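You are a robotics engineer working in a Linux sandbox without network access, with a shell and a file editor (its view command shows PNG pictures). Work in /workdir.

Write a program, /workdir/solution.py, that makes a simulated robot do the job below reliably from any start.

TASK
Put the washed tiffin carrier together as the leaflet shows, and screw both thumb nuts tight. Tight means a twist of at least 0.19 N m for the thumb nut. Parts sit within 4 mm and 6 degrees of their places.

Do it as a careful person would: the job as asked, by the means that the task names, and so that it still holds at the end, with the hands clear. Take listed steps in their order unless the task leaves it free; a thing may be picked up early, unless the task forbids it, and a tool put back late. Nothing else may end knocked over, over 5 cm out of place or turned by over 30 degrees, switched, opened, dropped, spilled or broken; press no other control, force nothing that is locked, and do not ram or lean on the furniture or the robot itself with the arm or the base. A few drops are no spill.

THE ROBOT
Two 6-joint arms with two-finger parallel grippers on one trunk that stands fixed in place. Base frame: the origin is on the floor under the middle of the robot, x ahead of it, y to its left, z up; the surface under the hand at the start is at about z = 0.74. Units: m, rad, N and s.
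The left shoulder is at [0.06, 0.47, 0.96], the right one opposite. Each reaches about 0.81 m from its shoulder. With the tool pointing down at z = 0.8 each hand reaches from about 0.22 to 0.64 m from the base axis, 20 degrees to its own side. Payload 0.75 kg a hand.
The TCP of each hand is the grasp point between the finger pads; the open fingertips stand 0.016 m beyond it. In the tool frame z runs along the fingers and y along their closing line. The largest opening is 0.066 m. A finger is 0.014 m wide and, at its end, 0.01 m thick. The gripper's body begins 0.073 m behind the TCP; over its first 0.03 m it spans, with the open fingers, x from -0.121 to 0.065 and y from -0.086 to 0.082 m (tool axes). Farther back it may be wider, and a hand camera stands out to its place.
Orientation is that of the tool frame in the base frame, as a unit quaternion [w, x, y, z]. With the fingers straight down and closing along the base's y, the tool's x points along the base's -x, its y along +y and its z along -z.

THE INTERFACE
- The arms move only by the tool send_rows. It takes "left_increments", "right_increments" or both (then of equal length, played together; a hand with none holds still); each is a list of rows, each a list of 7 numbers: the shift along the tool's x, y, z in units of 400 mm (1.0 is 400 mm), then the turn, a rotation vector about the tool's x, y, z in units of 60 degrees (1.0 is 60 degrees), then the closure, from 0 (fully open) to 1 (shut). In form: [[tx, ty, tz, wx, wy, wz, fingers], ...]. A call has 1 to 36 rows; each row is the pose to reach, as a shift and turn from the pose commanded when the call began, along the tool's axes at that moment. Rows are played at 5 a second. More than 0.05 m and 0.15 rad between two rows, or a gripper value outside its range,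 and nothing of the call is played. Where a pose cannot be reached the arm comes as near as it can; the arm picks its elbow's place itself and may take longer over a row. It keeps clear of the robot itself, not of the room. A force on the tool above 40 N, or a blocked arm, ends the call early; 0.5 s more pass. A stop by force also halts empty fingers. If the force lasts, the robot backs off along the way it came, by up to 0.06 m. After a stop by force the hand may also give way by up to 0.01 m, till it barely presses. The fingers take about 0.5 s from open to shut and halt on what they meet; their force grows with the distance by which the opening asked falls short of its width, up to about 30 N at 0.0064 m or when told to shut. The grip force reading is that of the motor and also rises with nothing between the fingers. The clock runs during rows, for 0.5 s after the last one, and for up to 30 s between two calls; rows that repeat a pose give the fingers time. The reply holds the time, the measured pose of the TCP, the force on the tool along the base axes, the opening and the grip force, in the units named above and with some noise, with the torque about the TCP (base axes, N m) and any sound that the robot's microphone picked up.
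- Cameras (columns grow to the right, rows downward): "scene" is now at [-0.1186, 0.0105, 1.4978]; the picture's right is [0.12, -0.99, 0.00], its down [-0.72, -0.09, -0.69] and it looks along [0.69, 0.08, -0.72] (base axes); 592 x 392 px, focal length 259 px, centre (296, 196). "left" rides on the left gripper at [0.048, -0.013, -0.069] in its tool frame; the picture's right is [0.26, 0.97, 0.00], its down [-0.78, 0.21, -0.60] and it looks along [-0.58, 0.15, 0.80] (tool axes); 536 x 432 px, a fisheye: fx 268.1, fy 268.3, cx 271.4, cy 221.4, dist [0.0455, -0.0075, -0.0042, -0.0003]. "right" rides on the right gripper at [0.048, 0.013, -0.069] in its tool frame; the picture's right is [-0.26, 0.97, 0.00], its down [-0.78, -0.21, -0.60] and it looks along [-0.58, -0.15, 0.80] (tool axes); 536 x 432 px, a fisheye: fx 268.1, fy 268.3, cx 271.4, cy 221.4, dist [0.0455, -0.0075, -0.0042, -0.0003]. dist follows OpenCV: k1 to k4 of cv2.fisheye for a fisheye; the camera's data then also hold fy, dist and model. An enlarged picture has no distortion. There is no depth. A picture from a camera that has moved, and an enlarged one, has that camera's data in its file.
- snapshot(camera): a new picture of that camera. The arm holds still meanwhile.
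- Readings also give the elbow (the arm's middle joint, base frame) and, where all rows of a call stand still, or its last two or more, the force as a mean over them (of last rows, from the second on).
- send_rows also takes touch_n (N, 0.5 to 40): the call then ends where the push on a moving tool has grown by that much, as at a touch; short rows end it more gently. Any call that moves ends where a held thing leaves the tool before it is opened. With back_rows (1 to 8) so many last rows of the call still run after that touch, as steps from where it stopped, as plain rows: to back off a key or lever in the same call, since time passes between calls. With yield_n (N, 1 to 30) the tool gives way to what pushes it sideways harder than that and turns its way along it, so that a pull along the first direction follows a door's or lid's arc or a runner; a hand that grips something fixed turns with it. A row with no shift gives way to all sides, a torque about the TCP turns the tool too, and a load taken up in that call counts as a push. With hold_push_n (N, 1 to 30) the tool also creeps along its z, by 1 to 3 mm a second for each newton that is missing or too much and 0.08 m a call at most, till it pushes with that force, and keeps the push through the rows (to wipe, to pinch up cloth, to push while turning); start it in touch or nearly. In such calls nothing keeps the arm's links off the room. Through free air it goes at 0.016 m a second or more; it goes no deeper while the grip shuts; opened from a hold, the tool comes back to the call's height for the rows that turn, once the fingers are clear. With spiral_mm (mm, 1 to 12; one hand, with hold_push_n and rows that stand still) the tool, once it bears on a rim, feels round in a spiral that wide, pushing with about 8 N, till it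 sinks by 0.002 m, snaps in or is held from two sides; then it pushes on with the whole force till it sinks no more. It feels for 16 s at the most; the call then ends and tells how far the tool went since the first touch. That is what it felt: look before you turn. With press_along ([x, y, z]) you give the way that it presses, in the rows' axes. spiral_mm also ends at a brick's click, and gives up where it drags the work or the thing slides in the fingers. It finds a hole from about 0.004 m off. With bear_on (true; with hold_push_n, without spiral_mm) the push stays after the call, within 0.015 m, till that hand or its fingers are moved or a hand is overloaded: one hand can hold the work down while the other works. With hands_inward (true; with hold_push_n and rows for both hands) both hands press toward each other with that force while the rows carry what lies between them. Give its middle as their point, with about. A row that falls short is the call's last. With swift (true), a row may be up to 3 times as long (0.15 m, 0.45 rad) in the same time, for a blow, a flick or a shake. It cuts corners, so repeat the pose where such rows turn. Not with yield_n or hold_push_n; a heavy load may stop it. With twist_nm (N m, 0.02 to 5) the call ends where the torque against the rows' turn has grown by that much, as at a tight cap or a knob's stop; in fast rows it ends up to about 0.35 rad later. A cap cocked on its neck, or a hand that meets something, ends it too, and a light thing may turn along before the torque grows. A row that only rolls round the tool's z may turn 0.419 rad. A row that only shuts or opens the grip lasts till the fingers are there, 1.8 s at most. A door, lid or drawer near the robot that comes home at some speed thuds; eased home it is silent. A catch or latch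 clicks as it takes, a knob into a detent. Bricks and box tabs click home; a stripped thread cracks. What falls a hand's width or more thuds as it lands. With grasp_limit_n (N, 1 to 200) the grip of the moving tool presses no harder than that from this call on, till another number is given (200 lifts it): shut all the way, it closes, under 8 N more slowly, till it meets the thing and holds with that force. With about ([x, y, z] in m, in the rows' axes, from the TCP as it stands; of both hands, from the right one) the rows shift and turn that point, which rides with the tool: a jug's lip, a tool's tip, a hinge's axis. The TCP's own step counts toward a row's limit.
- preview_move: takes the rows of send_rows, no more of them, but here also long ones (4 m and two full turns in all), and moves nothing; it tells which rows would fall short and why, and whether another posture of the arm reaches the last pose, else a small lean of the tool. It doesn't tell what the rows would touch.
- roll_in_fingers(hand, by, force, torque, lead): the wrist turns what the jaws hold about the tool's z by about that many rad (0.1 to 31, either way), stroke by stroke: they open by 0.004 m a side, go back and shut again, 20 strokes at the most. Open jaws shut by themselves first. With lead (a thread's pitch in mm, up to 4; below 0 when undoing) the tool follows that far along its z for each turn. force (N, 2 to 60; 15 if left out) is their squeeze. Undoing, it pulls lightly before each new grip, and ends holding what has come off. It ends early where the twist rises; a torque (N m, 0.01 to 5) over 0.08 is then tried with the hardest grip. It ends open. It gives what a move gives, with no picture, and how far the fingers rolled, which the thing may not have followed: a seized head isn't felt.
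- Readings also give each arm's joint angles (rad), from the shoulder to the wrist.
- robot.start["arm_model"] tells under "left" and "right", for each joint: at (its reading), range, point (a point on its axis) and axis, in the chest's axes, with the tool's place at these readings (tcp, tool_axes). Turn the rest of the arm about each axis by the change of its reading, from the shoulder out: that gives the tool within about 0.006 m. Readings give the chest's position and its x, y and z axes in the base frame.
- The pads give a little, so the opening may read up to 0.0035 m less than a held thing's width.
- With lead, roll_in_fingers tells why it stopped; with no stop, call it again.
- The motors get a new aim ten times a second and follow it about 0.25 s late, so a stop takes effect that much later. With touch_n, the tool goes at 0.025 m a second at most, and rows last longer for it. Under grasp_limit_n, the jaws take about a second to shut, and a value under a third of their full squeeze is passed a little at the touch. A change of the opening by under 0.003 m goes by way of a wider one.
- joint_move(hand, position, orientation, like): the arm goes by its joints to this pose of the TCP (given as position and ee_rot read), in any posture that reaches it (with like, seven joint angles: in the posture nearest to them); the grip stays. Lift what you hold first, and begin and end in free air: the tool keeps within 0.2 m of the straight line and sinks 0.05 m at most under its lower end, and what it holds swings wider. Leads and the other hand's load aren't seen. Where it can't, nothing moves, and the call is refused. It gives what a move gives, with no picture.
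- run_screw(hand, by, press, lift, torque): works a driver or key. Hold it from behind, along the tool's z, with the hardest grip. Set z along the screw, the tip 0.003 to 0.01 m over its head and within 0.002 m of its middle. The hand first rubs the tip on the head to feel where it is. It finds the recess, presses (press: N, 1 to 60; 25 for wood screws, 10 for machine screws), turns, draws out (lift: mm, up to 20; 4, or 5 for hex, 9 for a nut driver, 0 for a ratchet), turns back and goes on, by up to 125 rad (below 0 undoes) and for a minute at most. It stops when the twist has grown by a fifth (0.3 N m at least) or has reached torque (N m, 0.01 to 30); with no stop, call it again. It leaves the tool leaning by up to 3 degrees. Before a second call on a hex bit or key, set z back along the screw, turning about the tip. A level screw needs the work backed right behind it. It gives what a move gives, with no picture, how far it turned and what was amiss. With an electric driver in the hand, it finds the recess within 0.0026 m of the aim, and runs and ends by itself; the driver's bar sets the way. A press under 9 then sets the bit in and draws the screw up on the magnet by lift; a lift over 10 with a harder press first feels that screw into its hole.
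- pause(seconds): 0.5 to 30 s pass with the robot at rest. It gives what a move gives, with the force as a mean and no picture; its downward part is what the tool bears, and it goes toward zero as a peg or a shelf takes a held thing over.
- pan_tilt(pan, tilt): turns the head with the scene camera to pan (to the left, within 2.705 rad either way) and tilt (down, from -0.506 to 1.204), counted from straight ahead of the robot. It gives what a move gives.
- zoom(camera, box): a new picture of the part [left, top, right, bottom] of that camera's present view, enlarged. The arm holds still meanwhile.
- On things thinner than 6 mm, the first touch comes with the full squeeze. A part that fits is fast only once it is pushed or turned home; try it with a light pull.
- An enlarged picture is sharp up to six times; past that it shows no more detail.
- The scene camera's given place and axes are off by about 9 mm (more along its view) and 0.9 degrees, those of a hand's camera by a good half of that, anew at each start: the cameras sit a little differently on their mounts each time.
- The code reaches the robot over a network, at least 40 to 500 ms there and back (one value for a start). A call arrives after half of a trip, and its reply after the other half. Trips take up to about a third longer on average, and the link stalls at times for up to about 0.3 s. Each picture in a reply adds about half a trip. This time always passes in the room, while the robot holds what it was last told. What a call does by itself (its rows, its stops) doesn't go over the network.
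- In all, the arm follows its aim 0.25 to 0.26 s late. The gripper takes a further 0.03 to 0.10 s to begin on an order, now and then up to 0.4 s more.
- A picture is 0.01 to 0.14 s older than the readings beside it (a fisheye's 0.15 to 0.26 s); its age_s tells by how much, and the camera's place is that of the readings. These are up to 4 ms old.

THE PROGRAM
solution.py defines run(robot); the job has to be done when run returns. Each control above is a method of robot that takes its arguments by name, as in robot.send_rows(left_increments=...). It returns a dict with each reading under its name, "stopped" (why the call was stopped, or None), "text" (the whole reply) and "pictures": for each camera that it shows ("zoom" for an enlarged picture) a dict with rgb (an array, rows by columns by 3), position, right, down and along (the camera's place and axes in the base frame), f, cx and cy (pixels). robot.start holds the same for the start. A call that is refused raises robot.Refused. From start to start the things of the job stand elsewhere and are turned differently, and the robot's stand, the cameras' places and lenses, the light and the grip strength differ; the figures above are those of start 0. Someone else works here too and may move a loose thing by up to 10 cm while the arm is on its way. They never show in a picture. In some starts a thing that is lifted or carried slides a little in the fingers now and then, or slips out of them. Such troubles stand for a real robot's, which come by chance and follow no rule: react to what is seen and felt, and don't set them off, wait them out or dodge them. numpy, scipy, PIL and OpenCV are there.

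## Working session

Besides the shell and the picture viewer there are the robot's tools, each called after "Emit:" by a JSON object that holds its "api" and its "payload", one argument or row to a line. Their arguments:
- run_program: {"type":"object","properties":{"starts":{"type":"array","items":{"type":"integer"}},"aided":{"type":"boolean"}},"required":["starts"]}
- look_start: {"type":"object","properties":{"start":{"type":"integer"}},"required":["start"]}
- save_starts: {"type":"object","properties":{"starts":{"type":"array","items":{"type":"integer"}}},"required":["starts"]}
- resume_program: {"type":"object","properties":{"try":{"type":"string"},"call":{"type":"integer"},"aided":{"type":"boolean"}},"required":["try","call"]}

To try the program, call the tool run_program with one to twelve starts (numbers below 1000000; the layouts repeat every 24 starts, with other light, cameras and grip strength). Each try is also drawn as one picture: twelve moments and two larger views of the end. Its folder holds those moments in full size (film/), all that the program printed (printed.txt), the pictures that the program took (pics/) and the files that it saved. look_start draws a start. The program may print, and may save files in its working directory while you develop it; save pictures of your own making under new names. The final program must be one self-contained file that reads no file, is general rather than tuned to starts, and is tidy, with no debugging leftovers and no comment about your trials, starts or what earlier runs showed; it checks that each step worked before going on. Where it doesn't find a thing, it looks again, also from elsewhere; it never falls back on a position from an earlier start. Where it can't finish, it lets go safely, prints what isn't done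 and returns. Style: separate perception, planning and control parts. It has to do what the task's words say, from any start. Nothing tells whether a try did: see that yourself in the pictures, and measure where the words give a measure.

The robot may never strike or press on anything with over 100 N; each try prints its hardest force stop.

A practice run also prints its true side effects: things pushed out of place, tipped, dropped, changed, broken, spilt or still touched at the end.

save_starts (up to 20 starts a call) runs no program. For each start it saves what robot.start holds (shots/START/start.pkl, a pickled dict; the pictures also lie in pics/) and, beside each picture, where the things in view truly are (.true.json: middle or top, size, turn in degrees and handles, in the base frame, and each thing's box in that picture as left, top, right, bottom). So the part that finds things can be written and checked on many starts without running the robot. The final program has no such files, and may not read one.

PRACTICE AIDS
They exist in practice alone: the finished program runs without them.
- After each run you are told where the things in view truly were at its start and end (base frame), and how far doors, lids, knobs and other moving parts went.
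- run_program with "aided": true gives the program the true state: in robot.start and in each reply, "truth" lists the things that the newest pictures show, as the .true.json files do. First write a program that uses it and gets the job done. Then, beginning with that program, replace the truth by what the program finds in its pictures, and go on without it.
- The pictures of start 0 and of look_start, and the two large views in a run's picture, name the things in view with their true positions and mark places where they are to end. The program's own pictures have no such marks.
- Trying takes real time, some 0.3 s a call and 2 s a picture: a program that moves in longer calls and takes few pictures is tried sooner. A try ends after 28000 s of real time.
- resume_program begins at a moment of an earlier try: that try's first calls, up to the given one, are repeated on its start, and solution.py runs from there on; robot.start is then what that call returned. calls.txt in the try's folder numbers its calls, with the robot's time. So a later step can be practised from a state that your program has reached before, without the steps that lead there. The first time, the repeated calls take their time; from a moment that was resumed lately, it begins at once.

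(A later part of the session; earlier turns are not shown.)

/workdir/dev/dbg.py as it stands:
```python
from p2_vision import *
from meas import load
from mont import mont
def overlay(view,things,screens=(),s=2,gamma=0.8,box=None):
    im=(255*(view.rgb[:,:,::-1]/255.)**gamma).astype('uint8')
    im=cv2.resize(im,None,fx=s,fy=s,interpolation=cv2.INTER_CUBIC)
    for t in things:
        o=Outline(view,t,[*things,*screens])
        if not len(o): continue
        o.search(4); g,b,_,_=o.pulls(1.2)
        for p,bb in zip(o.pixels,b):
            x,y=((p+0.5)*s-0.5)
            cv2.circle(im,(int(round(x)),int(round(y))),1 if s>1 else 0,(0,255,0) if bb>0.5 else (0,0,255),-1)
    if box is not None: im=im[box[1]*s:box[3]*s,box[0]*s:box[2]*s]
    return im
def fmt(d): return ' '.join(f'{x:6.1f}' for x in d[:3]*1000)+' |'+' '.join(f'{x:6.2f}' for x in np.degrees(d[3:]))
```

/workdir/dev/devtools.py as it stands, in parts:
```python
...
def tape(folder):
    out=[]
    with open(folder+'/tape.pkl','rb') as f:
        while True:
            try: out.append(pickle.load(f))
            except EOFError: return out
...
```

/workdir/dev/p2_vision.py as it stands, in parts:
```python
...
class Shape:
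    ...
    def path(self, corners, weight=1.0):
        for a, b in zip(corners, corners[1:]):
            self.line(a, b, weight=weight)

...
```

```bash
cd /workdir/dev; cat p7_eyes.py p8_planner.py
```

```text
from p5_arm import *  #DEV
from p6_scene import *  #DEV

# ======================================================================================
# Perception 4: taking pictures, and keeping the scene and the arms' true places up to date.
# ======================================================================================

import devtools as DEV  #DEV
GOOD_FIT = 0.58         # the least support of a part that is there


class Eyes:
    def __init__(self, link, scene, arms):
        self.link, self.scene, self.arms = link, scene, arms
        self.whole = None

    def _with_arms(self, view, *left_out):
        view.screens += [node for arm in self.arms if arm not in left_out for node in arm.solids()]
        return view

    def face_table(self):
        self.link.call("pan_tilt", pan=0.0, tilt=0.85)
        self.whole = View(self.link.call("snapshot", camera="scene")["pictures"]["scene"])

    def _zoom(self, box):
        return self.link.call("zoom", camera="scene", box=[float(edge) for edge in box])["pictures"]["zoom"]

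    def close_up(self, *things):
        """An enlarged picture of the things from the head."""
        pixels = self.whole.project(np.concatenate([apply(thing.pose, thing.shape.skin) for thing in things]))
        half = self.whole.size / 2 * np.clip(((np.ptp(pixels, axis=0) + 14) / self.whole.size).max(), 1 / 6, 1)
        middle = np.clip((pixels.min(0) + pixels.max(0)) / 2, half, self.whole.size - half)
        return self._with_arms(View(self._zoom(np.r_[middle - half, middle + half]), self.whole.camera))

    def overview(self):
        """Two enlarged pictures side by side, which together show the table."""
        width, height = self.whole.size / 3
        bottom = np.clip(self.whole.project((TRUNK_FRONT, 0, TRUNK_TOP))[1] + 4, height, 3 * height)
        boxes = [np.array([left, bottom - height, left + width, bottom]) for left in (0.5 * width, 1.5 * width)]
        tiles = [self._zoom(box) for box in boxes]
        gains = [self.whole.rgb[top:low, left:right].mean((0, 1)) / tile["rgb"].mean((0, 1))
                 for tile, (left, top, right, low) in zip(tiles, np.round(boxes).astype(int))]
        joined = np.hstack([tile["rgb"] * gain for tile, gain in zip(tiles, gains)])
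        return self._with_arms(View(dict(tiles[0], rgb=joined), self.whole.camera))

    def find_furniture(self, overview):
        """Finds the board and the leaflet, and sets the scene camera level by the board."""
        board, leaflet, camera, trunk = self.scene.board, self.scene.leaflet, self.whole.camera, self.scene.trunk
        board.pose = rough_board(self.whole)
        best_step([self.whole], [board], board, grid(*[span(0.03, 0.005)] * 2, 0, 0, 0, span(12 * DEG, DEG)), 2, [trunk])
        adjust([overview], [board], {board: spread((0.05, 0.05, 1e-4), (1e-4, 1e-4, 0.1)), camera: spread(0.009, DEG)},
               [trunk], reaches=(12, 8, 5, 3, 2))
        spots = spots_between((0.6, -0.5), (1.0, 0.5), 0.1) + EZ * TABLE_TOP
        stances = pose(rotation=rot(np.outer(span(12 * DEG, 3 * DEG), EZ)))
        leaflet.pose = shifted(*sweep(self.whole, leaflet.shape, stances, spots, 0.1, 2)[0][1:])
        adjust([self.whole], [leaflet], {leaflet: spread((0.05, 0.05, MM), (0.003, 0.003, 0.1))}, reaches=(5, 3, 2))
        return min(support([overview], board, [trunk])[0], support([self.whole], leaflet, [])[0])

    def search(self, view, parts, area, closer):
        """Looks for the parts in one picture, and checks each likely place in the pictures that closer(part) takes."""
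        for part in parts:
            part.pose = None
        for screen in self.scene.solids() + view.screens:
            view.blank(screen, SLACK)
        for kind in dict.fromkeys(part.kind for part in parts):
            wanted = [part for part in parts if part.kind is kind]
            for place in likely_places(self.scene, view, kind, area, self.scene.solids(), len(wanted) + 4)[:len(wanted) + 2]:
                part = wanted[0]
                part.pose = place
                fit = 0 if self.scene.overlaps(part) else settle(self.scene, closer(part), part, self.scene.solids(part))
                print(f'  {kind.name} sweep 0.00 fit {fit:.2f}', part.pose[:3, 3].round(3))  #DEV
                if fit < GOOD_FIT:
                    part.pose = None
                    continue
                view.blank(wanted.pop(0), SLACK)
                if not wanted:
                    break

    def hand_view(self, arm, box=None):
        """A picture from the hand, with its camera placed as the arm believes."""
        reply = (self.link.call("snapshot", camera=arm.name) if box is None else
                 self.link.call("zoom", camera=arm.name, box=[float(edge) for edge in box]))
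        view = View(reply["pictures"][arm.name if box is None else "zoom"], Node(arm.pose @ arm.mount))
        own_hand = hand_shape(round(arm.opening / MM), arm.side, camera=False)
        view.screens.append(Rider(view.camera, inverse(arm.mount), own_hand))
        return self._with_arms(view, arm)

    def find_mount(self, arm):
        """Finds where the hand's camera sits, from how it sees the fingers."""
        view = View(self.link.call("snapshot", camera=arm.name)["pictures"][arm.name], Node(arm.given_mount))
        fingers = Node(pose(), finger_edges(round(arm.opening / MM, 1)))
        best_step([view], [fingers], view.camera, grid(span(0.012, 0.002), span(0.012, 0.002), span(0.015, 0.003), 0, 0, 0), 3)
        adjust([view], [fingers], {view.camera: spread(0.005, 0.5 * DEG)}, reaches=(6, 3, 2), before={view.camera: arm.given_mount})
        arm.mount = view.camera.pose
        DEV.show(view, [fingers], [], 'mount')  #DEV
        DEV.log('mount', arm.name, DEV.fmt(difference(arm.mount, arm.given_mount)), support([view], fingers, [])[0])  #DEV
        return support([view], fingers, [])[0]

    def observe(self, arms, focus=(), head=False):
        """Fits the hands' cameras and the parts in focus to new pictures, and teaches the arms where they are.

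        The parts in focus are left placed just as the first hand sees them. Returns how well each of them fits.
        """
        scene, carried = self.scene, [arm.held for arm in self.arms if arm.held]
        views = [self.hand_view(arm) for arm in arms] + ([self.close_up(*focus)] if head else [])
        standing = [scene.board] + scene.solids(scene.trunk, *carried)
        before = {node: node.pose for node in standing + carried + [view.camera for view in views]}
        beliefs = {node: spread(mm(2, 2, 1), np.array([0.4, 0.4, 1]) * DEG) for node in standing}
        beliefs.update({part: scene.resting_belief(part, 5 * MM) for part in focus if part not in carried})
        for arm, view in zip(arms, views):
            to_camera = lever(view.eye - arm.pose[:3, 3])
            covariance = to_camera @ (2 * arm.error.covariance(arm.joints)) @ to_camera.T
            view.screens += [Rider(view.camera, inverse(arm.mount) @ arm.in_hand, arm.held.shape)] if arm.held else []
            likeliest_step([view], standing, view.camera, covariance, [scene.trunk])
            view.screens = view.screens[:len(view.screens) - bool(arm.held)]
            beliefs[view.camera] = np.linalg.inv(covariance)
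        for part in carried:
            beliefs[part] = spread(4 * MM, 5 * DEG)
            likeliest_step(views, [part], part, np.linalg.inv(beliefs[part]), scene.solids(part))
        covariances = adjust(views, standing + carried, beliefs, [scene.trunk], (6, 3, 2), before)
        fits = [support(views, part, scene.solids(part))[0] for part in focus]
        for view in views: DEV.show(view, standing + carried, [scene.trunk], 'obs')  #DEV
        for arm, view in zip(arms, views):
            seen = [support([view], node, scene.solids(node)) for node in standing]
            borne_out = sum(fit * count for fit, count in seen)
            tool = view.camera.pose @ inverse(arm.mount)
            DEV.log('obs', arm.name, 'surprise', DEV.fmt(difference(tool, arm.pose)), 'fit %.2f of %d' % (borne_out / (1 + sum(c for _, c in seen)), sum(c for _, c in seen)), np.round(fits, 2))  #DEV
            if borne_out > 0.45 * sum(count for _, count in seen) + 20:
                to_tool = lever(tool[:3, 3] - view.eye)
                noise = to_tool @ covariances[view.camera] @ to_tool.T + np.linalg.inv(spread(0.5 * MM, 0.15 * DEG))
                arm.error.learn(arm.joints, difference(tool, arm.reading), noise)
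        as_seen = arms[0].pose @ arms[0].mount @ inverse(views[0].camera.pose) if not carried else pose()
        for node in standing:
            node.pose = as_seen @ node.pose if node in focus and fits[focus.index(node)] > GOOD_FIT else before[node]
        for arm in self.arms:
            arm.hold(arm.held)
        scene.follow_frame()
        return fits
from p7_eyes import *  #DEV
from collections import namedtuple
from scipy.sparse.csgraph import dijkstra

# ======================================================================================
# Planning: how to hold each part, where the frame should stand, and which way the arms go.
# ======================================================================================

DOWN = np.diag([-1.0, 1.0, -1.0])       # the fingers straight down
BACK_OFF, LIFT = 0.065, 0.04            # from where the hand comes to a part, and how far it first lifts it
Grasps = namedtuple("Grasps", "poses openings costs")
Transfer = namedtuple("Transfer", "arm grasp opening goal seats")


def pinches(contact, closing, leans, opening, cost=0.0, rolls=(0,)):
    """Grasps from above on one spot. They lean about the closing line and roll about the line across it."""
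    found = []
    for lean in np.array(leans) * DEG:
        for roll in np.array(rolls) * DEG:
            rolled = rot(np.cross(closing, EZ) * roll)
            along = rolled @ rot(closing * lean) @ -EZ
            for sign in (1, -1):
                place = pose(contact - 6 * MM * along, axes_from(sign * rolled @ closing, along))
                found.append((place, opening, cost + 0.8 * lean ** 2 + roll ** 2))
    return found


@lru_cache(None)
def grasps_for(kind):
    """The tool's poses in the part's frame, without those in which the open hand would touch the part."""
    leans, around = (0, 12, -12, 24, -24, 36, -36, 48, -48), np.arange(0, 180, 15) * DEG
    if kind is TIN:
        sets = [pinches(side * 59 * MM * heading(turn) + mm(0, 0, 37), heading(turn), leans, 28 * MM, 0.8 * np.cos(turn) ** 2)
                for turn in np.arange(60, 121, 15) * DEG for side in (1, -1)]
    elif kind is LID:
        sets = [pinches(mm(0, 0, 24.5), heading(turn), leans, 46 * MM) for turn in around[::2]]
    elif kind is NUT:
        sets = [pinches(mm(0, 0, 14.5), heading(turn), [0], 44 * MM) for turn in around[::2]]
        sets += [pinches(mm(0, 0, 13.5), heading(turn), [22, -22, 45, -45, 67, -67, 90, -90, 120, -120], 44 * MM, 0.2)
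                 for turn in around[::2]]
    elif kind is HANDLE:
        sets = [pinches(EZ * BAR_Z, EY, leans[:7], 38 * MM, rolls=(0, 15, -15, 30, -30, 45, -45))]
        sets += [pinches(mm(35.3 * end, 4 * side, 25), EX, side * -np.arange(45, 136, 15), 20 * MM, 0.2)
                 for end in (1, -1) for side in (1, -1)]
    else:
        sets = [pinches(mm(end * 74.1, 0, 157), EX, leans, 32 * MM) for end in (1, -1)]
    usable = [(place, opening, cost) for place, opening, cost in sum(sets, [])
              if hand_shape(round(opening / MM), 0).distance(apply(inverse(place), kind.shape.skin)) > 1.5 * MM]
    return Grasps(*map(np.array, zip(*usable)))


def backed_off(tool, distance=BACK_OFF):
    return tool @ pose(-EZ * distance)


def seat_poses(scene, part):
    """The poses, all equally good, in which the part sits in its place."""
    turns = np.arange(0, 360, 180 if part.kind in (TIN, HANDLE) else 15) * DEG
    return scene.frame.pose @ part.seat @ pose(rotation=rot(np.outer(turns, EZ)))


def entry_height(part):
    """How far over its seat a part is clear of the rods."""
    return ROD_TOP + 14 * MM - part.seat[2, 3]


class Obstacles:
    """Tells how much room things have among the given solids and over the table."""

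    def __init__(self, scene, solids):
        self.scene = scene
        self.clouds = [apply(solid.pose, solid.shape.skin) for solid in solids]
        self.boxes = np.array([(cloud.min(0), cloud.max(0)) for cloud in self.clouds])

    def gap(self, things, enough=0.03, floor_bonus=0.0):
        least = enough
        for thing in things:
            skin = apply(thing.pose, thing.shape.skin)
            low, high = skin.min(0) - enough, skin.max(0) + enough
            if low[2] < TABLE_TOP + BOARD_SIZE[2]:
                least = min(least, (skin[:, 2] - self.scene.level(skin, 2 * MM)).min() + floor_bonus)
            for k in np.flatnonzero((self.boxes[:, 0] < high).all(1) & (self.boxes[:, 1] > low).all(1)):
                near = self.clouds[k][((self.clouds[k] > low) & (self.clouds[k] < high)).all(1)]
                least = min(least, thing.shape.distance(apply(inverse(thing.pose), near)))
        return least


def reach_costs(arm, tools):
    """What it costs to bring the tool to each pose: more near the arm's limits, and infinite beyond them."""
    room = arm.linkage.room(arm.linkage.joints(tools))
    hopeful = (room > -0.3) & (tools[..., 2, 2] < -0.25)
    room[~hopeful] = -1
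    if hopeful.any():
        room[hopeful] = arm.linkage.room(arm.joints_for(tools[hopeful]))
    return np.where(room > 0.12, 4 * np.maximum(0.6 - room, 0) ** 2, np.inf)


class Planner:
    def __init__(self, scene, arms):
        self.scene, self.arms = scene, arms

    def other(self, arm):
        return self.arms[arm is self.arms[0]]

    def route(self, arm, goal, margin=0.02):
        """Postures that lead from the present one to the goal posture, clear of everything."""
        obstacles = Obstacles(self.scene, self.scene.solids(arm.held) + self.other(arm).solids())
        start = arm.joints

        def gap(q):
            things = arm.solids(q)
            return obstacles.gap(things + ([Node(things[0].pose @ arm.in_hand, arm.held.shape)] if arm.held else []), margin)

        stops = [start, goal]
        for q in (start, goal, (start + goal) / 2):
            tool = arm.linkage.tool(q)
            inward = -heading(q[0])
            stops += [arm.linkage.joints(shifted(tool, EZ * up + inward * back))
                      for up in (0.04, 0.08, 0.13, 0.19, 0.26) for back in (0, 0.05, 0.12)]
        stops = np.array(stops[:2] + [q for q in stops[2:] if arm.linkage.room(q) > 0.08 and gap(q) > 0.95 * margin])
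        tools = arm.linkage.tool(stops)
        lengths = (np.linalg.norm(tools[:, None, :3, 3] - tools[:, :3, 3], axis=-1) +
                   0.08 * np.abs(stops[:, None] - stops).max(-1) + 0.02)
        end_gaps, cleared = np.array([gap(start), gap(goal)]), set()

        def is_clear(a, b):
            shares = np.linspace(0, 1, int(lengths[a, b] / 0.012) + 2)[1:-1]
            for share in np.random.default_rng(0).permutation(shares):
                q = stops[a] + share * (stops[b] - stops[a])
                from_ends = np.linalg.norm(arm.linkage.tool(q)[:3, 3] - tools[:2, :3, 3], axis=1)
                if gap(q) < min(0.95 * margin, *(end_gaps - 2 * MM + 0.12 * from_ends)):
                    return False
            return True

        while True:
            distance, previous = dijkstra(lengths, indices=0, return_predecessors=True)
            if np.isinf(distance[1]):
                raise Trouble(f"there is no clear way for the {arm.name} arm")
            chain = [1]
            while chain[0]:
                chain.insert(0, previous[chain[0]])
            for leg in set(zip(chain, chain[1:])) - cleared:
                if not is_clear(*leg):
                    lengths[leg] = lengths[leg[::-1]] = np.inf
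                    break
                cleared.add(leg)
            else:
                return stops[chain[1:]]

    def watching_pose(self, arm):
        """A pose from which the idle hand's camera looks at the rods' tops from its own side."""
        target = self.scene.frame.pose[:3, 3] + EZ * (ROD_TOP - 0.02)
        poses, costs = [], []
        for bearing, rise, distance, dip in grid(np.arange(50, 131, 10) * DEG, (20 * DEG, 30 * DEG), (0.27, 0.31),
                                                 np.array([40, 50, 60, 70]) * DEG, 0, 0)[:, :4]:
            outward = heading(arm.side * bearing)
            eye = target + distance * (outward * np.cos(rise) + EZ * np.sin(rise))
            rotation = axes_from(np.cross(outward, EZ), -EZ * np.cos(dip) - outward * np.sin(dip))
            poses.append(pose(eye - rotation @ arm.mount[:3, 3], rotation))
            off_axis = np.arccos(unit(rotation @ (-0.15, 0, 1)) @ unit(target - eye))
            costs.append(8 * off_axis ** 2 + 3 * distance + rise + 0.6 * abs(outward @ self.scene.frame.pose[:3, 0]))
        obstacles = Obstacles(self.scene, self.scene.solids() + self.other(arm).solids())
        costs = costs + reach_costs(arm, np.array(poses))
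        for k in np.argsort(costs)[:np.isfinite(costs).sum()]:
            if obstacles.gap(arm.solids(arm.joints_for(poses[k])), 0.05) > 0.045:
                return poses[k]
        raise Trouble(f"the {arm.name} hand finds no place to watch from")

    def free_spots(self, part, count=5):
        """Places on the board where the part can be put down for a new grip, with room for a hand round it."""
        spots = spots_between((0.26, -0.36), (0.56, 0.36), 0.02)
        spots = spots[self.scene.board_margin(spots) > (0.045 if part.kind is TIN else part.shape.radius + 0.005)]
        spots[:, 2] = self.scene.level(spots)
        cloud = np.concatenate([apply(solid.pose, solid.shape.skin[::3]) for solid in self.scene.solids(part)])
        keep_off = part.shape.radius + np.clip(cloud[:, 2] - TABLE_TOP - 0.04, 0, 0.06)
        room = np.array([(np.linalg.norm(cloud[:, :2] - spot[:2], axis=1) - keep_off).min() for spot in spots])
        reach = np.min([np.linalg.norm(spots[:, :2] - arm.linkage.shoulder[:2], axis=1) for arm in self.arms], 0)
        chosen = []
        for k in np.argsort(np.maximum(reach - 0.45, 0) - np.minimum(room, 0.06)):
            if room[k] > -0.01 and all(norm(spots[k] - other) > 0.1 for other in chosen):
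                chosen.append(spots[k])
        return chosen[:count]

    def transfer(self, part, goals, seats, shunned=()):
        """The first transfer on the cheapest way of the part to any of the goals, directly or by way of the board."""
        grasps, stances = grasps_for(part.kind), part.kind.stances(30 * DEG)
        obstacles = Obstacles(self.scene, self.scene.solids(part))
        places = np.concatenate([[part.pose], goals])
        lifts = np.r_[LIFT, np.full(len(goals), entry_height(part) if seats else LIFT)]
        costs, tested = self._hold_costs(grasps, places, lifts), set()
        if seats and part.kind is NUT:
            costs[:, 1:][~screwing_pose(self.scene, part, goals[:, None] @ grasps.poses) * np.ones((2, 1, 1), bool)] = np.inf
        for arm, grasp in shunned:
            costs[self.arms.index(arm), 0] += 1.0 * (np.abs(grasps.poses - grasp).max((1, 2)) < 1e-6)
        for stopovers in range(3):
            if stopovers == 1:
                extra = np.concatenate([np.zeros((0, 4, 4))] + [shifted(stances, spot) for spot in self.free_spots(part)])
                places, lifts = np.r_[places, extra], np.r_[lifts, np.full(len(extra), LIFT)]
                costs = np.concatenate([costs, self._hold_costs(grasps, extra, lifts[len(goals) + 1:])], 1)
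            while legs := cheapest_legs(costs, len(goals), stopovers):
                for hold in {(arm, place, grasp) for arm, grasp, *ends in legs for place in ends} - tested:
                    arm, place, grasp = hold
                    tested.add(hold)
                    costs[hold] += self._crowding(self.arms[arm], obstacles, Node(places[place], part.shape), grasps.poses[grasp],
                                                  grasps.openings[grasp], lifts[place], place > len(goals))
                if legs == cheapest_legs(costs, len(goals), stopovers):
                    arm, grasp, _, place = legs[0]
                    print('   plan', part.name, legs, [round(costs[a, p, g], 2) for a, g, *e in legs for p in e], len(tested))  #DEV
                    return Transfer(self.arms[arm], grasps.poses[grasp], grasps.openings[grasp], places[place],
                                    seats and not stopovers)
        raise Trouble(f"no hand can bring the {part.name} to its place")

    def _hold_costs(self, grasps, places, lifts):
        """By arm, place and grasp, as far as reach and the table allow."""
        tools = places[:, None] @ grasps.poses
        lowest = (tools[..., 2, :3] @ hand_shape(40, 0).corners.T).min(-1) + tools[..., 2, 3]
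        usable = lowest > self.scene.level(tools[..., :3, 3]) + 0.8 * MM
        raised = shifted(tools, lifts[:, None, None] * EZ)
        costs = np.full((2,) + usable.shape, np.inf)
        for table, arm in zip(costs, self.arms):
            table[usable] = np.max([reach_costs(arm, poses[usable]) for poses in (tools, raised, backed_off(tools))], 0)
        return costs + grasps.costs / 2 + 0.8 * (1 + tools[..., 2, 2])

    def _crowding(self, arm, obstacles, thing, grasp, opening, lift, is_stopover):
        """What it costs that the hand comes near other things as it takes the thing there or leaves it."""
        tool = thing.pose @ grasp
        tools = [backed_off(tool, share * BACK_OFF) for share in (0, 0.3, 0.6, 1)]
        tools += [shifted(tool, EZ * lift * share) for share in (0.25, 0.5, 0.75, 1)]
        gap = obstacles.gap([node for q in arm.joints_for(np.array(tools)) for node in arm.solids(q, opening)], 0.015, 0.015)
        if is_stopover:
            gap = min(gap, obstacles.gap([thing], 0.015, 1.0) - 5 * MM)
        return (0.015 - gap) * 60 if gap > 3 * MM else np.inf

    def stations(self):
        """Poses for the frame, the best first, in which a hand pointing straight down reaches each rod."""
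        frame = self.scene.frame
        steps = grid(span(0.2, 0.0125), span(0.25, 0.0125), 0, 0, 0, span(90 * DEG, 10 * DEG))
        places = nudged(frame.pose, steps)
        costs = (steps.any(1) * 0.5 + 1.5 * np.linalg.norm(steps[:, :2], axis=1) + 0.25 * np.abs(steps[:, 5]) +
                 30 * np.maximum(0.05 - self.scene.board_margin(places[:, :3, 3]), 0))
        wrist_distance = lambda points: [np.linalg.norm(points + EZ * arm.linkage.hand - arm.linkage.shoulder, axis=1)
                                         for arm in self.arms]
        for end in (1, -1):
            top = places[:, :3] @ (end * ROD_X, 0, ROD_TOP + 0.035, 1)
            costs += 40 * np.maximum(np.min(wrist_distance(top), 0) - 0.56, 0)
            costs[self.scene.board_margin(top) < 0.005] = np.inf
        costs += 10 * np.maximum(np.max(wrist_distance(places[:, :3, 3] + EZ * 0.2), 0) - 0.62, 0)
        costs += 10 * np.maximum(0.33 - places[:, 0, 3], 0)
        for part in self.scene.parts:
            if part is not frame and part.pose is not None:
                costs += 10 * np.maximum(0.15 - np.linalg.norm(places[:, :2, 3] - part.pose[:2, 3], axis=1), 0)
        obstacles = Obstacles(self.scene, self.scene.solids(frame))
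        for k in np.argsort(costs)[:300]:
            if not steps[k].any() or obstacles.gap([Node(places[k], frame.shape)], floor_bonus=1.0) > 0.012:
                print('   station', steps[k].round(3), costs[k].round(2))  #DEV
                yield places[k]


def screwing_pose(scene, nut, tools):
    """Whether the tool points down the rod, with its camera's side toward the handle."""
    inward = -np.sign(nut.seat[0, 3]) * scene.frame.pose[:3, 0]
    return (tools[..., 2, 2] < -0.995) & (tools[..., :3, 0] @ inward > 0.99)


def cheapest_legs(costs, goals, stopovers):
    """Legs (arm, grasp, from, to) from place 0 to one of the next goals places, through so many of the rest."""
    def link(first, second):
        total = costs[:, first][:, :, None] + costs[:, second][:, None]
        return np.moveaxis(total, 0, 2).reshape(len(first), len(second), -1)

    ends, rest = np.arange(1, goals + 1), np.arange(goals + 1, costs.shape[1])
    layers = [np.array([0])] + [rest] * stopovers + [ends]
    if stopovers == 2:
        layers[1] = rest[np.argsort(link([0], rest).min(-1)[0])[:25]]
    if stopovers and not len(rest):
        return []
    totals, trails = np.zeros(1), [[]]
    for first, second in zip(layers, layers[1:]):
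        links = link(first, second)
        through = totals[:, None] + links.min(-1)
        trails = [trails[i] + [(*divmod(int(links[i, j].argmin()), costs.shape[2]), int(first[i]), int(second[j]))]
                  for j, i in enumerate(through.argmin(0))]
        totals = through.min(0)
    return trails[totals.argmin()] if np.isfinite(totals.min()) else []
```

```bash
cd /workdir/runs; ls; ls 020_start0 020_start0/film 020_start0/pics | head -70; cat 020_start0/log.txt | cut -c1-220; cat 020_start0/printed.txt
```

```text
002_start1
004_start18
005_start18
006_start18
007_start18
008_start0
008_start19
008_start22
008_start3
009_start0
009_start19
009_start3
010_start0
010_start19
010_start3
011_start0
011_start19
012_start0
012_start1
012_start10
012_start11
012_start2
012_start3
012_start4
012_start5
012_start6
012_start7
012_start8
012_start9
013_start12
013_start13
013_start14
013_start15
013_start16
013_start17
013_start18
013_start19
013_start20
013_start21
013_start22
013_start23
014_start0
015_start0
016_start0
017_start0
018_start0
019_start0
020_start0
020_start0:
calls.txt
film
film.png
log.txt
pics
printed.txt
solution.py
state270.pkl
tape.pkl

020_start0/film:
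00_735s.png
01_735s.png
02_779s.png
03_779s.png
04_779s.png
05_828s.png
06_828s.png
07_876s.png
08_876s.png
09_876s.png
10_893s.png
11_893s.png

020_start0/pics:
299_zoom.json
299_zoom.png
300_zoom.json
300_zoom.png
302_zoom.json
302_zoom.png
304_zoom.json
304_zoom.png
317_zoom.json
317_zoom.png
319_zoom.json
319_zoom.png
321_zoom.json
321_zoom.png
323_zoom.json
323_zoom.png
325_zoom.json
325_zoom.png
327_zoom.json
327_zoom.png
329_zoom.json
329_zoom.png
331_zoom.json
331_zoom.png
333_zoom.json
333_zoom.png
336_zoom.json
336_zoom.png
338_zoom.json
338_zoom.png
340_zoom.json
340_zoom.png
342_zoom.json
342_zoom.png
344_zoom.json
344_zoom.png
 735.3 #255 start tcp [ 75.1   0.7 196.1] yaw 6.6 [-1.0, 2.2, -2.6] [-0.04, -0.04, 0.0] 0.0244 []
 735.3 #255    truth thumb nut [0.372, 0.106, 0.934] -41.0 1 [0.925, 0.942]
 738.0 #257 down tcp [ 75.1   0.5 195.8] yaw 6.5 [2.1, -3.7, 2.8] [-0.01, -0.02, 0.0] 0.0244 []
 738.0 #257    truth thumb nut [0.372, 0.106, 0.933] -41.0 0 [0.925, 0.942]
 739.8 #259 first tcp [ 75.2  -0.2 195.8] yaw -22.9 [-0.1, 0.8, -3.4] [-0.17, -0.46, 0.11] 0.0246 []
 739.8 #259    truth thumb nut [0.372, 0.106, 0.933] -71.0 0 [0.925, 0.942]
 837.8 #270 run down tcp [ 76.5  -0.7 191.8] yaw -22.9 [-0.6, 0.9, 0.1] [-0.01, -0.34, 0.07] 0.0246 []
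 837.8 #270    truth thumb nut [0.373, 0.108, 0.928] -70.0 0 [0.92, 0.937]
 837.8 #270    truth carrier frame [0.367, 0.034, 0.841] -95.0 0 [0.75, 0.931]
 837.8 #270 checkpoint 270
 841.9 #272 stroke 31 tcp [ 76.7  -0.8 191.7] yaw -23.1 [0.7, -1.1, -0.2] [-0.02, -0.44, 0.08] 0.0246 []
 841.9 #272    truth thumb nut [0.373, 0.108, 0.928] -130.0 0 [0.92, 0.937]
 841.9 #272    truth carrier frame [0.367, 0.034, 0.841] -95.0 0 [0.75, 0.932]
 846.3 #274 stroke 32 tcp [ 76.2  -0.8 191.5] yaw -22.9 [-0.6, 0.7, -0.2] [-0.1, -0.6, 0.04] 0.0246 []
 846.3 #274    truth thumb nut [0.373, 0.107, 0.928] 170.0 0 [0.92, 0.937]
 846.3 #274    truth carrier frame [0.367, 0.034, 0.841] -94.0 0 [0.75, 0.932]
 850.4 #276 stroke 33 tcp [ 76.6  -1.1 191.3] yaw -23.1 [-0.5, 0.0, 0.0] [-0.02, -0.46, 0.12] 0.0246 []
 850.4 #276    truth thumb nut [0.373, 0.107, 0.928] 109.0 0 [0.919, 0.937]
 850.4 #276    truth carrier frame [0.367, 0.034, 0.841] -95.0 0 [0.75, 0.932]
 854.6 #278 stroke 34 tcp [ 76.7  -0.9 190.9] yaw -22.8 [-1.0, 1.2, 0.1] [-0.12, -0.36, 0.09] 0.0243 []
 854.6 #278    truth thumb nut [0.373, 0.107, 0.928] 50.0 0 [0.919, 0.937]
 854.6 #278    truth carrier frame [0.367, 0.033, 0.841] -94.0 0 [0.75, 0.932]
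 858.9 #280 stroke 35 tcp [ 76.9  -1.3 190.4] yaw -22.9 [1.5, 0.1, 0.8] [-0.05, -0.46, 0.1] 0.0243 []
 858.9 #280    truth thumb nut [0.373, 0.107, 0.928] -10.0 0 [0.919, 0.936]
 858.9 #280    truth carrier frame [0.367, 0.033, 0.841] -94.0 0 [0.75, 0.932]
 863.1 #282 stroke 36 tcp [ 77.2  -0.7 189.8] yaw -23.0 [1.3, -2.1, 1.1] [0.03, -0.32, 0.1] 0.0243 []
 863.1 #282    truth thumb nut [0.372, 0.107, 0.928] -70.0 0 [0.919, 0.936]
 863.1 #282    truth carrier frame [0.367, 0.033, 0.841] -94.0 0 [0.75, 0.932]
 867.2 #284 stroke 37 tcp [ 76.8  -0.7 189.6] yaw -23.0 [0.5, 0.5, 0.7] [-0.08, -0.48, 0.07] 0.0243 []
 867.2 #284    truth thumb nut [0.372, 0.107, 0.928] -130.0 0 [0.919, 0.936]
 867.2 #284    truth carrier frame [0.367, 0.033, 0.841] -94.0 0 [0.75, 0.932]
 871.4 #286 stroke 38 tcp [ 77.3  -1.1 189.4] yaw -22.9 [-0.9, 2.0, -0.5] [-0.18, -0.48, 0.09] 0.0243 []
 871.4 #286    truth thumb nut [0.372, 0.107, 0.927] 170.0 0 [0.919, 0.936]
 871.4 #286    truth carrier frame [0.367, 0.033, 0.841] -94.0 0 [0.75, 0.932]
 875.5 #288 stroke 39 tcp [ 77.1  -1.3 189.2] yaw -22.9 [0.6, -0.3, 0.8] [-0.07, -0.48, 0.09] 0.0243 []
 875.5 #288    truth thumb nut [0.372, 0.106, 0.928] 110.0 1 [0.919, 0.936]
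 875.5 #288    truth carrier frame [0.367, 0.032, 0.841] -94.0 1 [0.75, 0.933]
 879.7 #290 stroke 40 tcp [ 77.   -1.6 188.7] yaw -22.6 [0.4, -0.3, 0.1] [-0.11, -0.45, 0.11] 0.0242 []
 879.7 #290    truth thumb nut [0.373, 0.105, 0.928] 49.0 1 [0.919, 0.936]
 879.7 #290    truth carrier frame [0.367, 0.032, 0.841] -94.0 1 [0.749, 0.933]
 883.6 #292 stroke 41 tcp [ 77.4  -0.2 188.3] yaw -22.9 [-2.0, 1.8, 1.3] [-0.11, -0.5, 0.09] 0.0243 []
 883.6 #292    truth thumb nut [0.371, 0.104, 0.928] -11.0 1 [0.919, 0.936]
 883.6 #292    truth carrier frame [0.367, 0.031, 0.841] -92.0 1 [0.749, 0.933]
 888.1 #294 stroke 42 tcp [ 81.8  -4.9 188.3] yaw -22.2 [2.9, -0.4, -0.7] [0.11, -0.15, 0.24] 0.0234 []
 888.1 #294    truth thumb nut [0.374, 0.105, 0.927] -41.0 0 [0.919, 0.936]
 888.1 #294    truth carrier frame [0.366, 0.033, 0.841] -97.0 0 [0.75, 0.933]
 892.1 #296 stopped tcp [ 88.8  -9.2 188.7] yaw -13.4 [0.2, 0.9, -0.2] [-0.08, -0.05, -0.05] 0.0 []
 892.1 #296    truth thumb nut [0.382, 0.102, 0.93] -26.0 2 [0.921, 0.939]
 892.1 #296    truth carrier frame [0.369, 0.031, 0.842] -100.0 2 [0.749, 0.935]
time_s: 892.1
left_position: [0.3848, 0.1246, 0.9361]
left_ee_rot: [0.005, -0.616, 0.787, 0.044]
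left_force: [0.2, 0.9, -0.2]
left_mean force: [2.81, 2.83, 3.59]
left_wrist_torque: [-0.08, -0.05, -0.05]
left_gripper_width: 0.0
left_finger_force: 23.6
left_joint angles: [0.824, 0.504, 0.0, 1.262, -0.016, 1.461, 2.154]
left_elbow: [0.1932, 0.3248, 1.1931]
right_position: [0.3516, -0.1405, 1.0177]
right_ee_rot: [0.401, -0.564, 0.651, 0.311]
right_force: [0.2, 0.1, 0.5]
right_mean force: [-0.27, -0.05, 0.28]
right_wrist_torque: [0.0, -0.01, -0.01]
right_gripper_width: 0.0406
right_finger_force: 0.0
right_joint angles: [0.552, -0.059, 0.0, 2.147, 1.37, 0.712, -1.847]
right_elbow: [0.0935, -0.4499, 1.2629]
left joints allow a turn about the tool's z of: [5.236, -0.873]
chest position: [-0.0001, 0.0002, 0.9599]
chest axes: [[1.0, 0.0, 0.0], [0.0, 1.0, -0.0001], [0.0, 0.0001, 1.0]]
head pan, tilt: [0.0, 0.848]
stopped in row 11 (left hand): the held thing left the tool; the commanded pose is now the measured one
```

View /workdir/runs/020_start0/film.png

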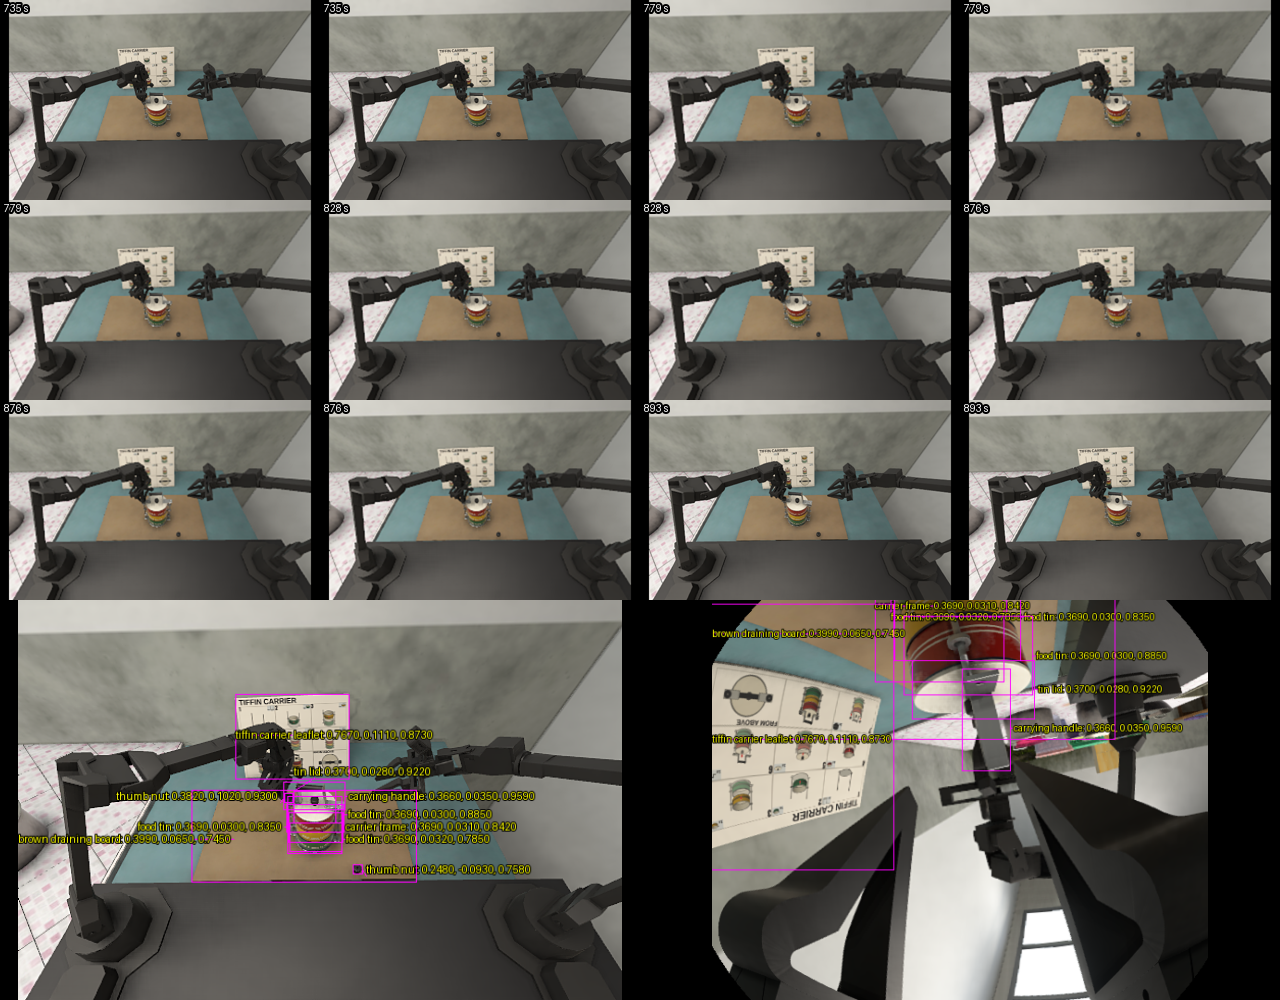

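```bash
cd /workdir/runs/020_start0; cat /workdir/dev/mont.py; tail -30 calls.txt | cut -c1-200; python3 -c "
import sys; sys.path.insert(0,'/workdir/dev')
import devtools as D
T=D.tape('.')
for n,a,r in T[-4:]:
    print(n, [ (t['name'],t['centre'],t.get('yaw'),t.get('tilt'),t.get('foot_top_z')) for t in r.get('truth',[]) or []])
print(T[-3][2]['truth'])
"
```

```text
import cv2,glob,numpy as np,sys
def mont(fs,out,cols=3,w=592,gamma=1.0):
    ims=[]
    for f in fs:
        im=cv2.imread(f) if isinstance(f,str) else f.copy()
        im=cv2.resize(im,(w,int(im.shape[0]*w/im.shape[1])),interpolation=cv2.INTER_AREA)
        if gamma!=1: im=(255*(im/255.)**gamma).astype('uint8')
        if isinstance(f,str): cv2.putText(im,f.split('/')[-1][:-4],(4,14),0,0.5,(0,255,255),1)
        ims.append(im)
    h=max(i.shape[0] for i in ims)
    ims=[np.pad(i,((0,h-i.shape[0]),(0,0),(0,0))) for i in ims]
    while len(ims)%cols: ims.append(ims[0]*0)
    cv2.imwrite(out,np.vstack([np.hstack(ims[i:i+cols]) for i in range(0,len(ims),cols)]))
if __name__=='__main__':
    mont(sys.argv[4:],sys.argv[1],int(sys.argv[2]),int(sys.argv[3]))
267 818.3 s send_rows
268 828.0 s send_rows
269 837.8 s send_rows
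270 838.0 s zoom
271 841.9 s send_rows
272 842.1 s zoom
273 846.3 s send_rows
274 846.5 s zoom
275 850.4 s send_rows
276 850.7 s zoom
277 854.6 s send_rows
278 854.8 s zoom
279 858.9 s send_rows
280 859.1 s zoom
281 863.1 s send_rows
282 863.3 s zoom
283 867.2 s send_rows
284 867.5 s zoom
285 871.4 s send_rows
286 871.6 s zoom
287 875.5 s send_rows
288 875.8 s zoom
289 879.7 s send_rows
290 879.9 s zoom
291 883.6 s send_rows
292 883.8 s zoom
293 888.1 s send_rows
294 888.4 s zoom
295 892.1 s send_rows
296 892.4 s zoom
send_rows [('carrier frame', [0.366, 0.033, 0.841], -97.0, 0, [0.75, 0.933]), ('food tin', [0.366, 0.032, 0.784], 83.0, 0, [0.756, 0.812]), ('food tin', [0.367, 0.031, 0.834], 83.0, 0, [0.806, 0.862]), ('food tin', [0.366, 0.032, 0.884], 83.0, 0, [0.856, 0.912]), ('tin lid', [0.366, 0.031, 0.921], -9.0, 0, [0.905, 0.938]), ('carrying handle', [0.367, 0.036, 0.959], -96.0, 7, [0.912, 1.006]), ('thumb nut', [0.248, -0.093, 0.758], 86.0, 0, [0.75, 0.767]), ('thumb nut', [0.374, 0.105, 0.927], -41.0, 0, [0.919, 0.936]), ('brown draining board', [0.399, 0.065, 0.745], -90.0, 0, [0.74, 0.75]), ('tiffin carrier leaflet', [0.767, 0.111, 0.873], -87.0, 0, [0.74, 1.005])]
zoom [('carrier frame', [0.366, 0.033, 0.841], -97.0, 0, [0.75, 0.933]), ('food tin', [0.366, 0.032, 0.784], 83.0, 0, [0.756, 0.812]), ('food tin', [0.367, 0.031, 0.834], 83.0, 0, [0.806, 0.862]), ('food tin', [0.366, 0.032, 0.884], 83.0, 0, [0.856, 0.912]), ('tin lid', [0.366, 0.031, 0.921], -9.0, 0, [0.905, 0.938]), ('carrying handle', [0.367, 0.036, 0.959], -96.0, 7, [0.912, 1.006]), ('thumb nut', [0.248, -0.093, 0.758], 86.0, 0, [0.75, 0.767]), ('thumb nut', [0.374, 0.105, 0.927], -41.0, 0, [0.919, 0.936]), ('brown draining board', [0.399, 0.065, 0.745], -90.0, 0, [0.74, 0.75]), ('tiffin carrier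 leaflet', [0.767, 0.111, 0.873], -87.0, 0, [0.74, 1.005])]
send_rows [('carrier frame', [0.369, 0.031, 0.842], -100.0, 2, [0.749, 0.935]), ('food tin', [0.369, 0.032, 0.785], 80.0, 2, [0.755, 0.815]), ('food tin', [0.369, 0.03, 0.835], 80.0, 2, [0.805, 0.865]), ('food tin', [0.369, 0.03, 0.885], 81.0, 2, [0.855, 0.915]), ('tin lid', [0.37, 0.028, 0.922], -12.0, 2, [0.904, 0.941]), ('carrying handle', [0.366, 0.034, 0.959], -103.0, 6, [0.915, 1.004]), ('thumb nut', [0.248, -0.093, 0.758], 86.0, 0, [0.75, 0.767]), ('thumb nut', [0.382, 0.102, 0.93], -25.0, 2, [0.921, 0.939]), ('brown draining board', [0.399, 0.065, 0.745], -90.0, 0, [0.74, 0.75]), ('tiffin carrier leaflet', [0.767, 0.111, 0.873], -87.0, 0, [0.74, 1.005])]
zoom [('carrier frame', [0.369, 0.031, 0.842], -100.0, 2, [0.749, 0.935]), ('food tin', [0.369, 0.032, 0.785], 80.0, 2, [0.755, 0.815]), ('food tin', [0.369, 0.03, 0.835], 80.0, 2, [0.805, 0.865]), ('food tin', [0.369, 0.03, 0.885], 81.0, 2, [0.855, 0.915]), ('tin lid', [0.37, 0.028, 0.922], -12.0, 2, [0.905, 0.94]), ('carrying handle', [0.366, 0.035, 0.959], -103.0, 6, [0.915, 1.004]), ('thumb nut', [0.248, -0.093, 0.758], 86.0, 0, [0.75, 0.767]), ('thumb nut', [0.382, 0.102, 0.93], -26.0, 2, [0.921, 0.939]), ('brown draining board', [0.399, 0.065, 0.745], -90.0, 0, [0.74, 0.75]), ('tiffin carrier leaflet', [0.767, 0.111, 0.873], -87.0, 0, [0.74, 1.005])]
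[{'name': 'carrier frame', 'centre': [0.366, 0.033, 0.841], 'size': [0.168, 0.128, 0.181], 'yaw': -97.0, 'tilt': 0, 'foot_top_z': [0.75, 0.933]}, {'name': 'food tin', 'centre': [0.366, 0.032, 0.784], 'size': [0.166, 0.121, 0.055], 'yaw': 83.0, 'tilt': 0, 'foot_top_z': [0.756, 0.812]}, {'name': 'food tin', 'centre': [0.367, 0.031, 0.834], 'size': [0.166, 0.121, 0.055], 'yaw': 83.0, 'tilt': 0, 'foot_top_z': [0.806, 0.862]}, {'name': 'food tin', 'centre': [0.366, 0.032, 0.884], 'size': [0.166, 0.121, 0.055], 'yaw': 83.0, 'tilt': 0, 'foot_top_z': [0.856, 0.912]}, {'name': 'tin lid', 'centre': [0.366, 0.031, 0.921], 'size': [0.122, 0.122, 0.032], 'yaw': -9.0, 'tilt': 0, 'foot_top_z': [0.905, 0.938]}, {'name': 'carrying handle', 'centre': [0.367, 0.036, 0.959], 'size': [0.172, 0.026, 0.072], 'yaw': -96.0, 'tilt': 7, 'foot_top_z': [0.912, 1.006]}, {'name': 'thumb nut', 'centre': [0.248, -0.093, 0.758], 'size': [0.026, 0.026, 0.017], 'yaw': 86.0, 'tilt': 0, 'foot_top_z': [0.75, 0.767]}, {'name': 'thumb nut', 'centre': [0.374, 0.105, 0.927], 'size': [0.026, 0.026, 0.017], 'yaw': -41.0, 'tilt': 0, 'foot_top_z': [0.919, 0.936]}, {'name': 'brown draining board', 'centre': [0.399, 0.065, 0.745], 'size': [0.66, 0.36, 0.01], 'yaw': -90.0, 'tilt': 0, 'foot_top_z': [0.74, 0.75]}, {'name': 'tiffin carrier leaflet', 'centre': [0.767, 0.111, 0.873], 'size': [0.42, 0.193, 0.265], 'yaw': -87.0, 'tilt': 0, 'foot_top_z': [0.74, 1.005]}]
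```

```bash
cd /workdir/runs/020_start0; python3 -c "
import sys; sys.path.insert(0,'/workdir/dev')
import devtools as D
T=D.tape('.')
for i,(n,a,r) in enumerate(T):
    if n=='send_rows':
        print(i+254, [ (t['name'][-6:],t['centre'],t.get('yaw'),t.get('tilt'),t.get('foot_top_z')) for t in r.get('truth',[]) or [] if 'handle' in t['name'] or 'lid' in t['name'] ])
"; cd pics; python3 /workdir/dev/mont.py /workdir/tmp/m.png 3 592 304_zoom.png 317_zoom.png 331_zoom.png 340_zoom.png 342_zoom.png 344_zoom.png
```

```text
256 [('in lid', [0.37, 0.033, 0.921], -6.0, 0, [0.905, 0.937]), ('handle', [0.369, 0.031, 0.951], -93.0, 0, [0.915, 0.987])]
258 [('in lid', [0.37, 0.033, 0.921], -6.0, 0, [0.905, 0.937]), ('handle', [0.369, 0.031, 0.951], -94.0, 0, [0.915, 0.987])]
260 [('in lid', [0.37, 0.033, 0.921], -7.0, 0, [0.905, 0.937]), ('handle', [0.369, 0.031, 0.951], -94.0, 0, [0.915, 0.987])]
261 [('in lid', [0.369, 0.033, 0.921], -7.0, 0, [0.905, 0.937]), ('handle', [0.369, 0.034, 0.951], -94.0, 0, [0.915, 0.987])]
262 [('in lid', [0.37, 0.033, 0.921], -7.0, 0, [0.905, 0.937]), ('handle', [0.369, 0.034, 0.951], -94.0, 0, [0.915, 0.987])]
263 [('in lid', [0.37, 0.033, 0.921], -7.0, 0, [0.905, 0.937]), ('handle', [0.368, 0.033, 0.951], -94.0, 0, [0.915, 0.987])]
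264 [('in lid', [0.37, 0.032, 0.921], -7.0, 0, [0.905, 0.937]), ('handle', [0.369, 0.033, 0.951], -94.0, 0, [0.915, 0.987])]
265 [('in lid', [0.37, 0.032, 0.921], -7.0, 0, [0.905, 0.937]), ('handle', [0.369, 0.033, 0.951], -95.0, 0, [0.915, 0.987])]
266 [('in lid', [0.369, 0.032, 0.921], -7.0, 0, [0.905, 0.937]), ('handle', [0.368, 0.033, 0.951], -95.0, 0, [0.915, 0.987])]
267 [('in lid', [0.369, 0.032, 0.921], -8.0, 0, [0.905, 0.937]), ('handle', [0.368, 0.033, 0.951], -95.0, 0, [0.915, 0.987])]
268 [('in lid', [0.369, 0.032, 0.921], -7.0, 0, [0.905, 0.937]), ('handle', [0.368, 0.033, 0.951], -95.0, 0, [0.915, 0.987])]
269 [('in lid', [0.369, 0.032, 0.921], -7.0, 0, [0.905, 0.937]), ('handle', [0.368, 0.032, 0.951], -95.0, 0, [0.915, 0.987])]
271 [('in lid', [0.369, 0.032, 0.921], -7.0, 0, [0.905, 0.937]), ('handle', [0.368, 0.032, 0.951], -95.0, 0, [0.915, 0.987])]
273 [('in lid', [0.369, 0.031, 0.921], -7.0, 0, [0.905, 0.938]), ('handle', [0.369, 0.032, 0.951], -94.0, 0, [0.915, 0.987])]
275 [('in lid', [0.368, 0.032, 0.921], -7.0, 0, [0.905, 0.937]), ('handle', [0.368, 0.032, 0.951], -95.0, 0, [0.915, 0.987])]
277 [('in lid', [0.368, 0.032, 0.921], -7.0, 0, [0.905, 0.938]), ('handle', [0.368, 0.032, 0.951], -94.0, 0, [0.915, 0.987])]
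279 [('in lid', [0.368, 0.032, 0.921], -7.0, 0, [0.905, 0.938]), ('handle', [0.369, 0.032, 0.951], -94.0, 0, [0.915, 0.987])]
281 [('in lid', [0.367, 0.032, 0.921], -7.0, 0, [0.905, 0.937]), ('handle', [0.368, 0.032, 0.952], -94.0, 1, [0.915, 0.989])]
283 [('in lid', [0.368, 0.032, 0.921], -7.0, 0, [0.905, 0.938]), ('handle', [0.368, 0.032, 0.953], -94.0, 2, [0.914, 0.992])]
285 [('in lid', [0.368, 0.032, 0.921], -7.0, 0, [0.905, 0.938]), ('handle', [0.368, 0.033, 0.954], -94.0, 3, [0.914, 0.995])]
287 [('in lid', [0.368, 0.031, 0.922], -6.0, 0, [0.905, 0.938]), ('handle', [0.369, 0.033, 0.956], -93.0, 4, [0.914, 0.998])]
289 [('in lid', [0.369, 0.031, 0.922], -6.0, 1, [0.905, 0.939]), ('handle', [0.369, 0.034, 0.957], -93.0, 5, [0.913, 1.002])]
291 [('in lid', [0.368, 0.03, 0.922], -5.0, 1, [0.905, 0.939]), ('handle', [0.368, 0.033, 0.959], -92.0, 7, [0.913, 1.004])]
293 [('in lid', [0.366, 0.031, 0.921], -9.0, 0, [0.905, 0.938]), ('handle', [0.367, 0.036, 0.959], -96.0, 7, [0.912, 1.006])]
295 [('in lid', [0.37, 0.028, 0.922], -12.0, 2, [0.904, 0.941]), ('handle', [0.366, 0.034, 0.959], -103.0, 6, [0.915, 1.004])]
```

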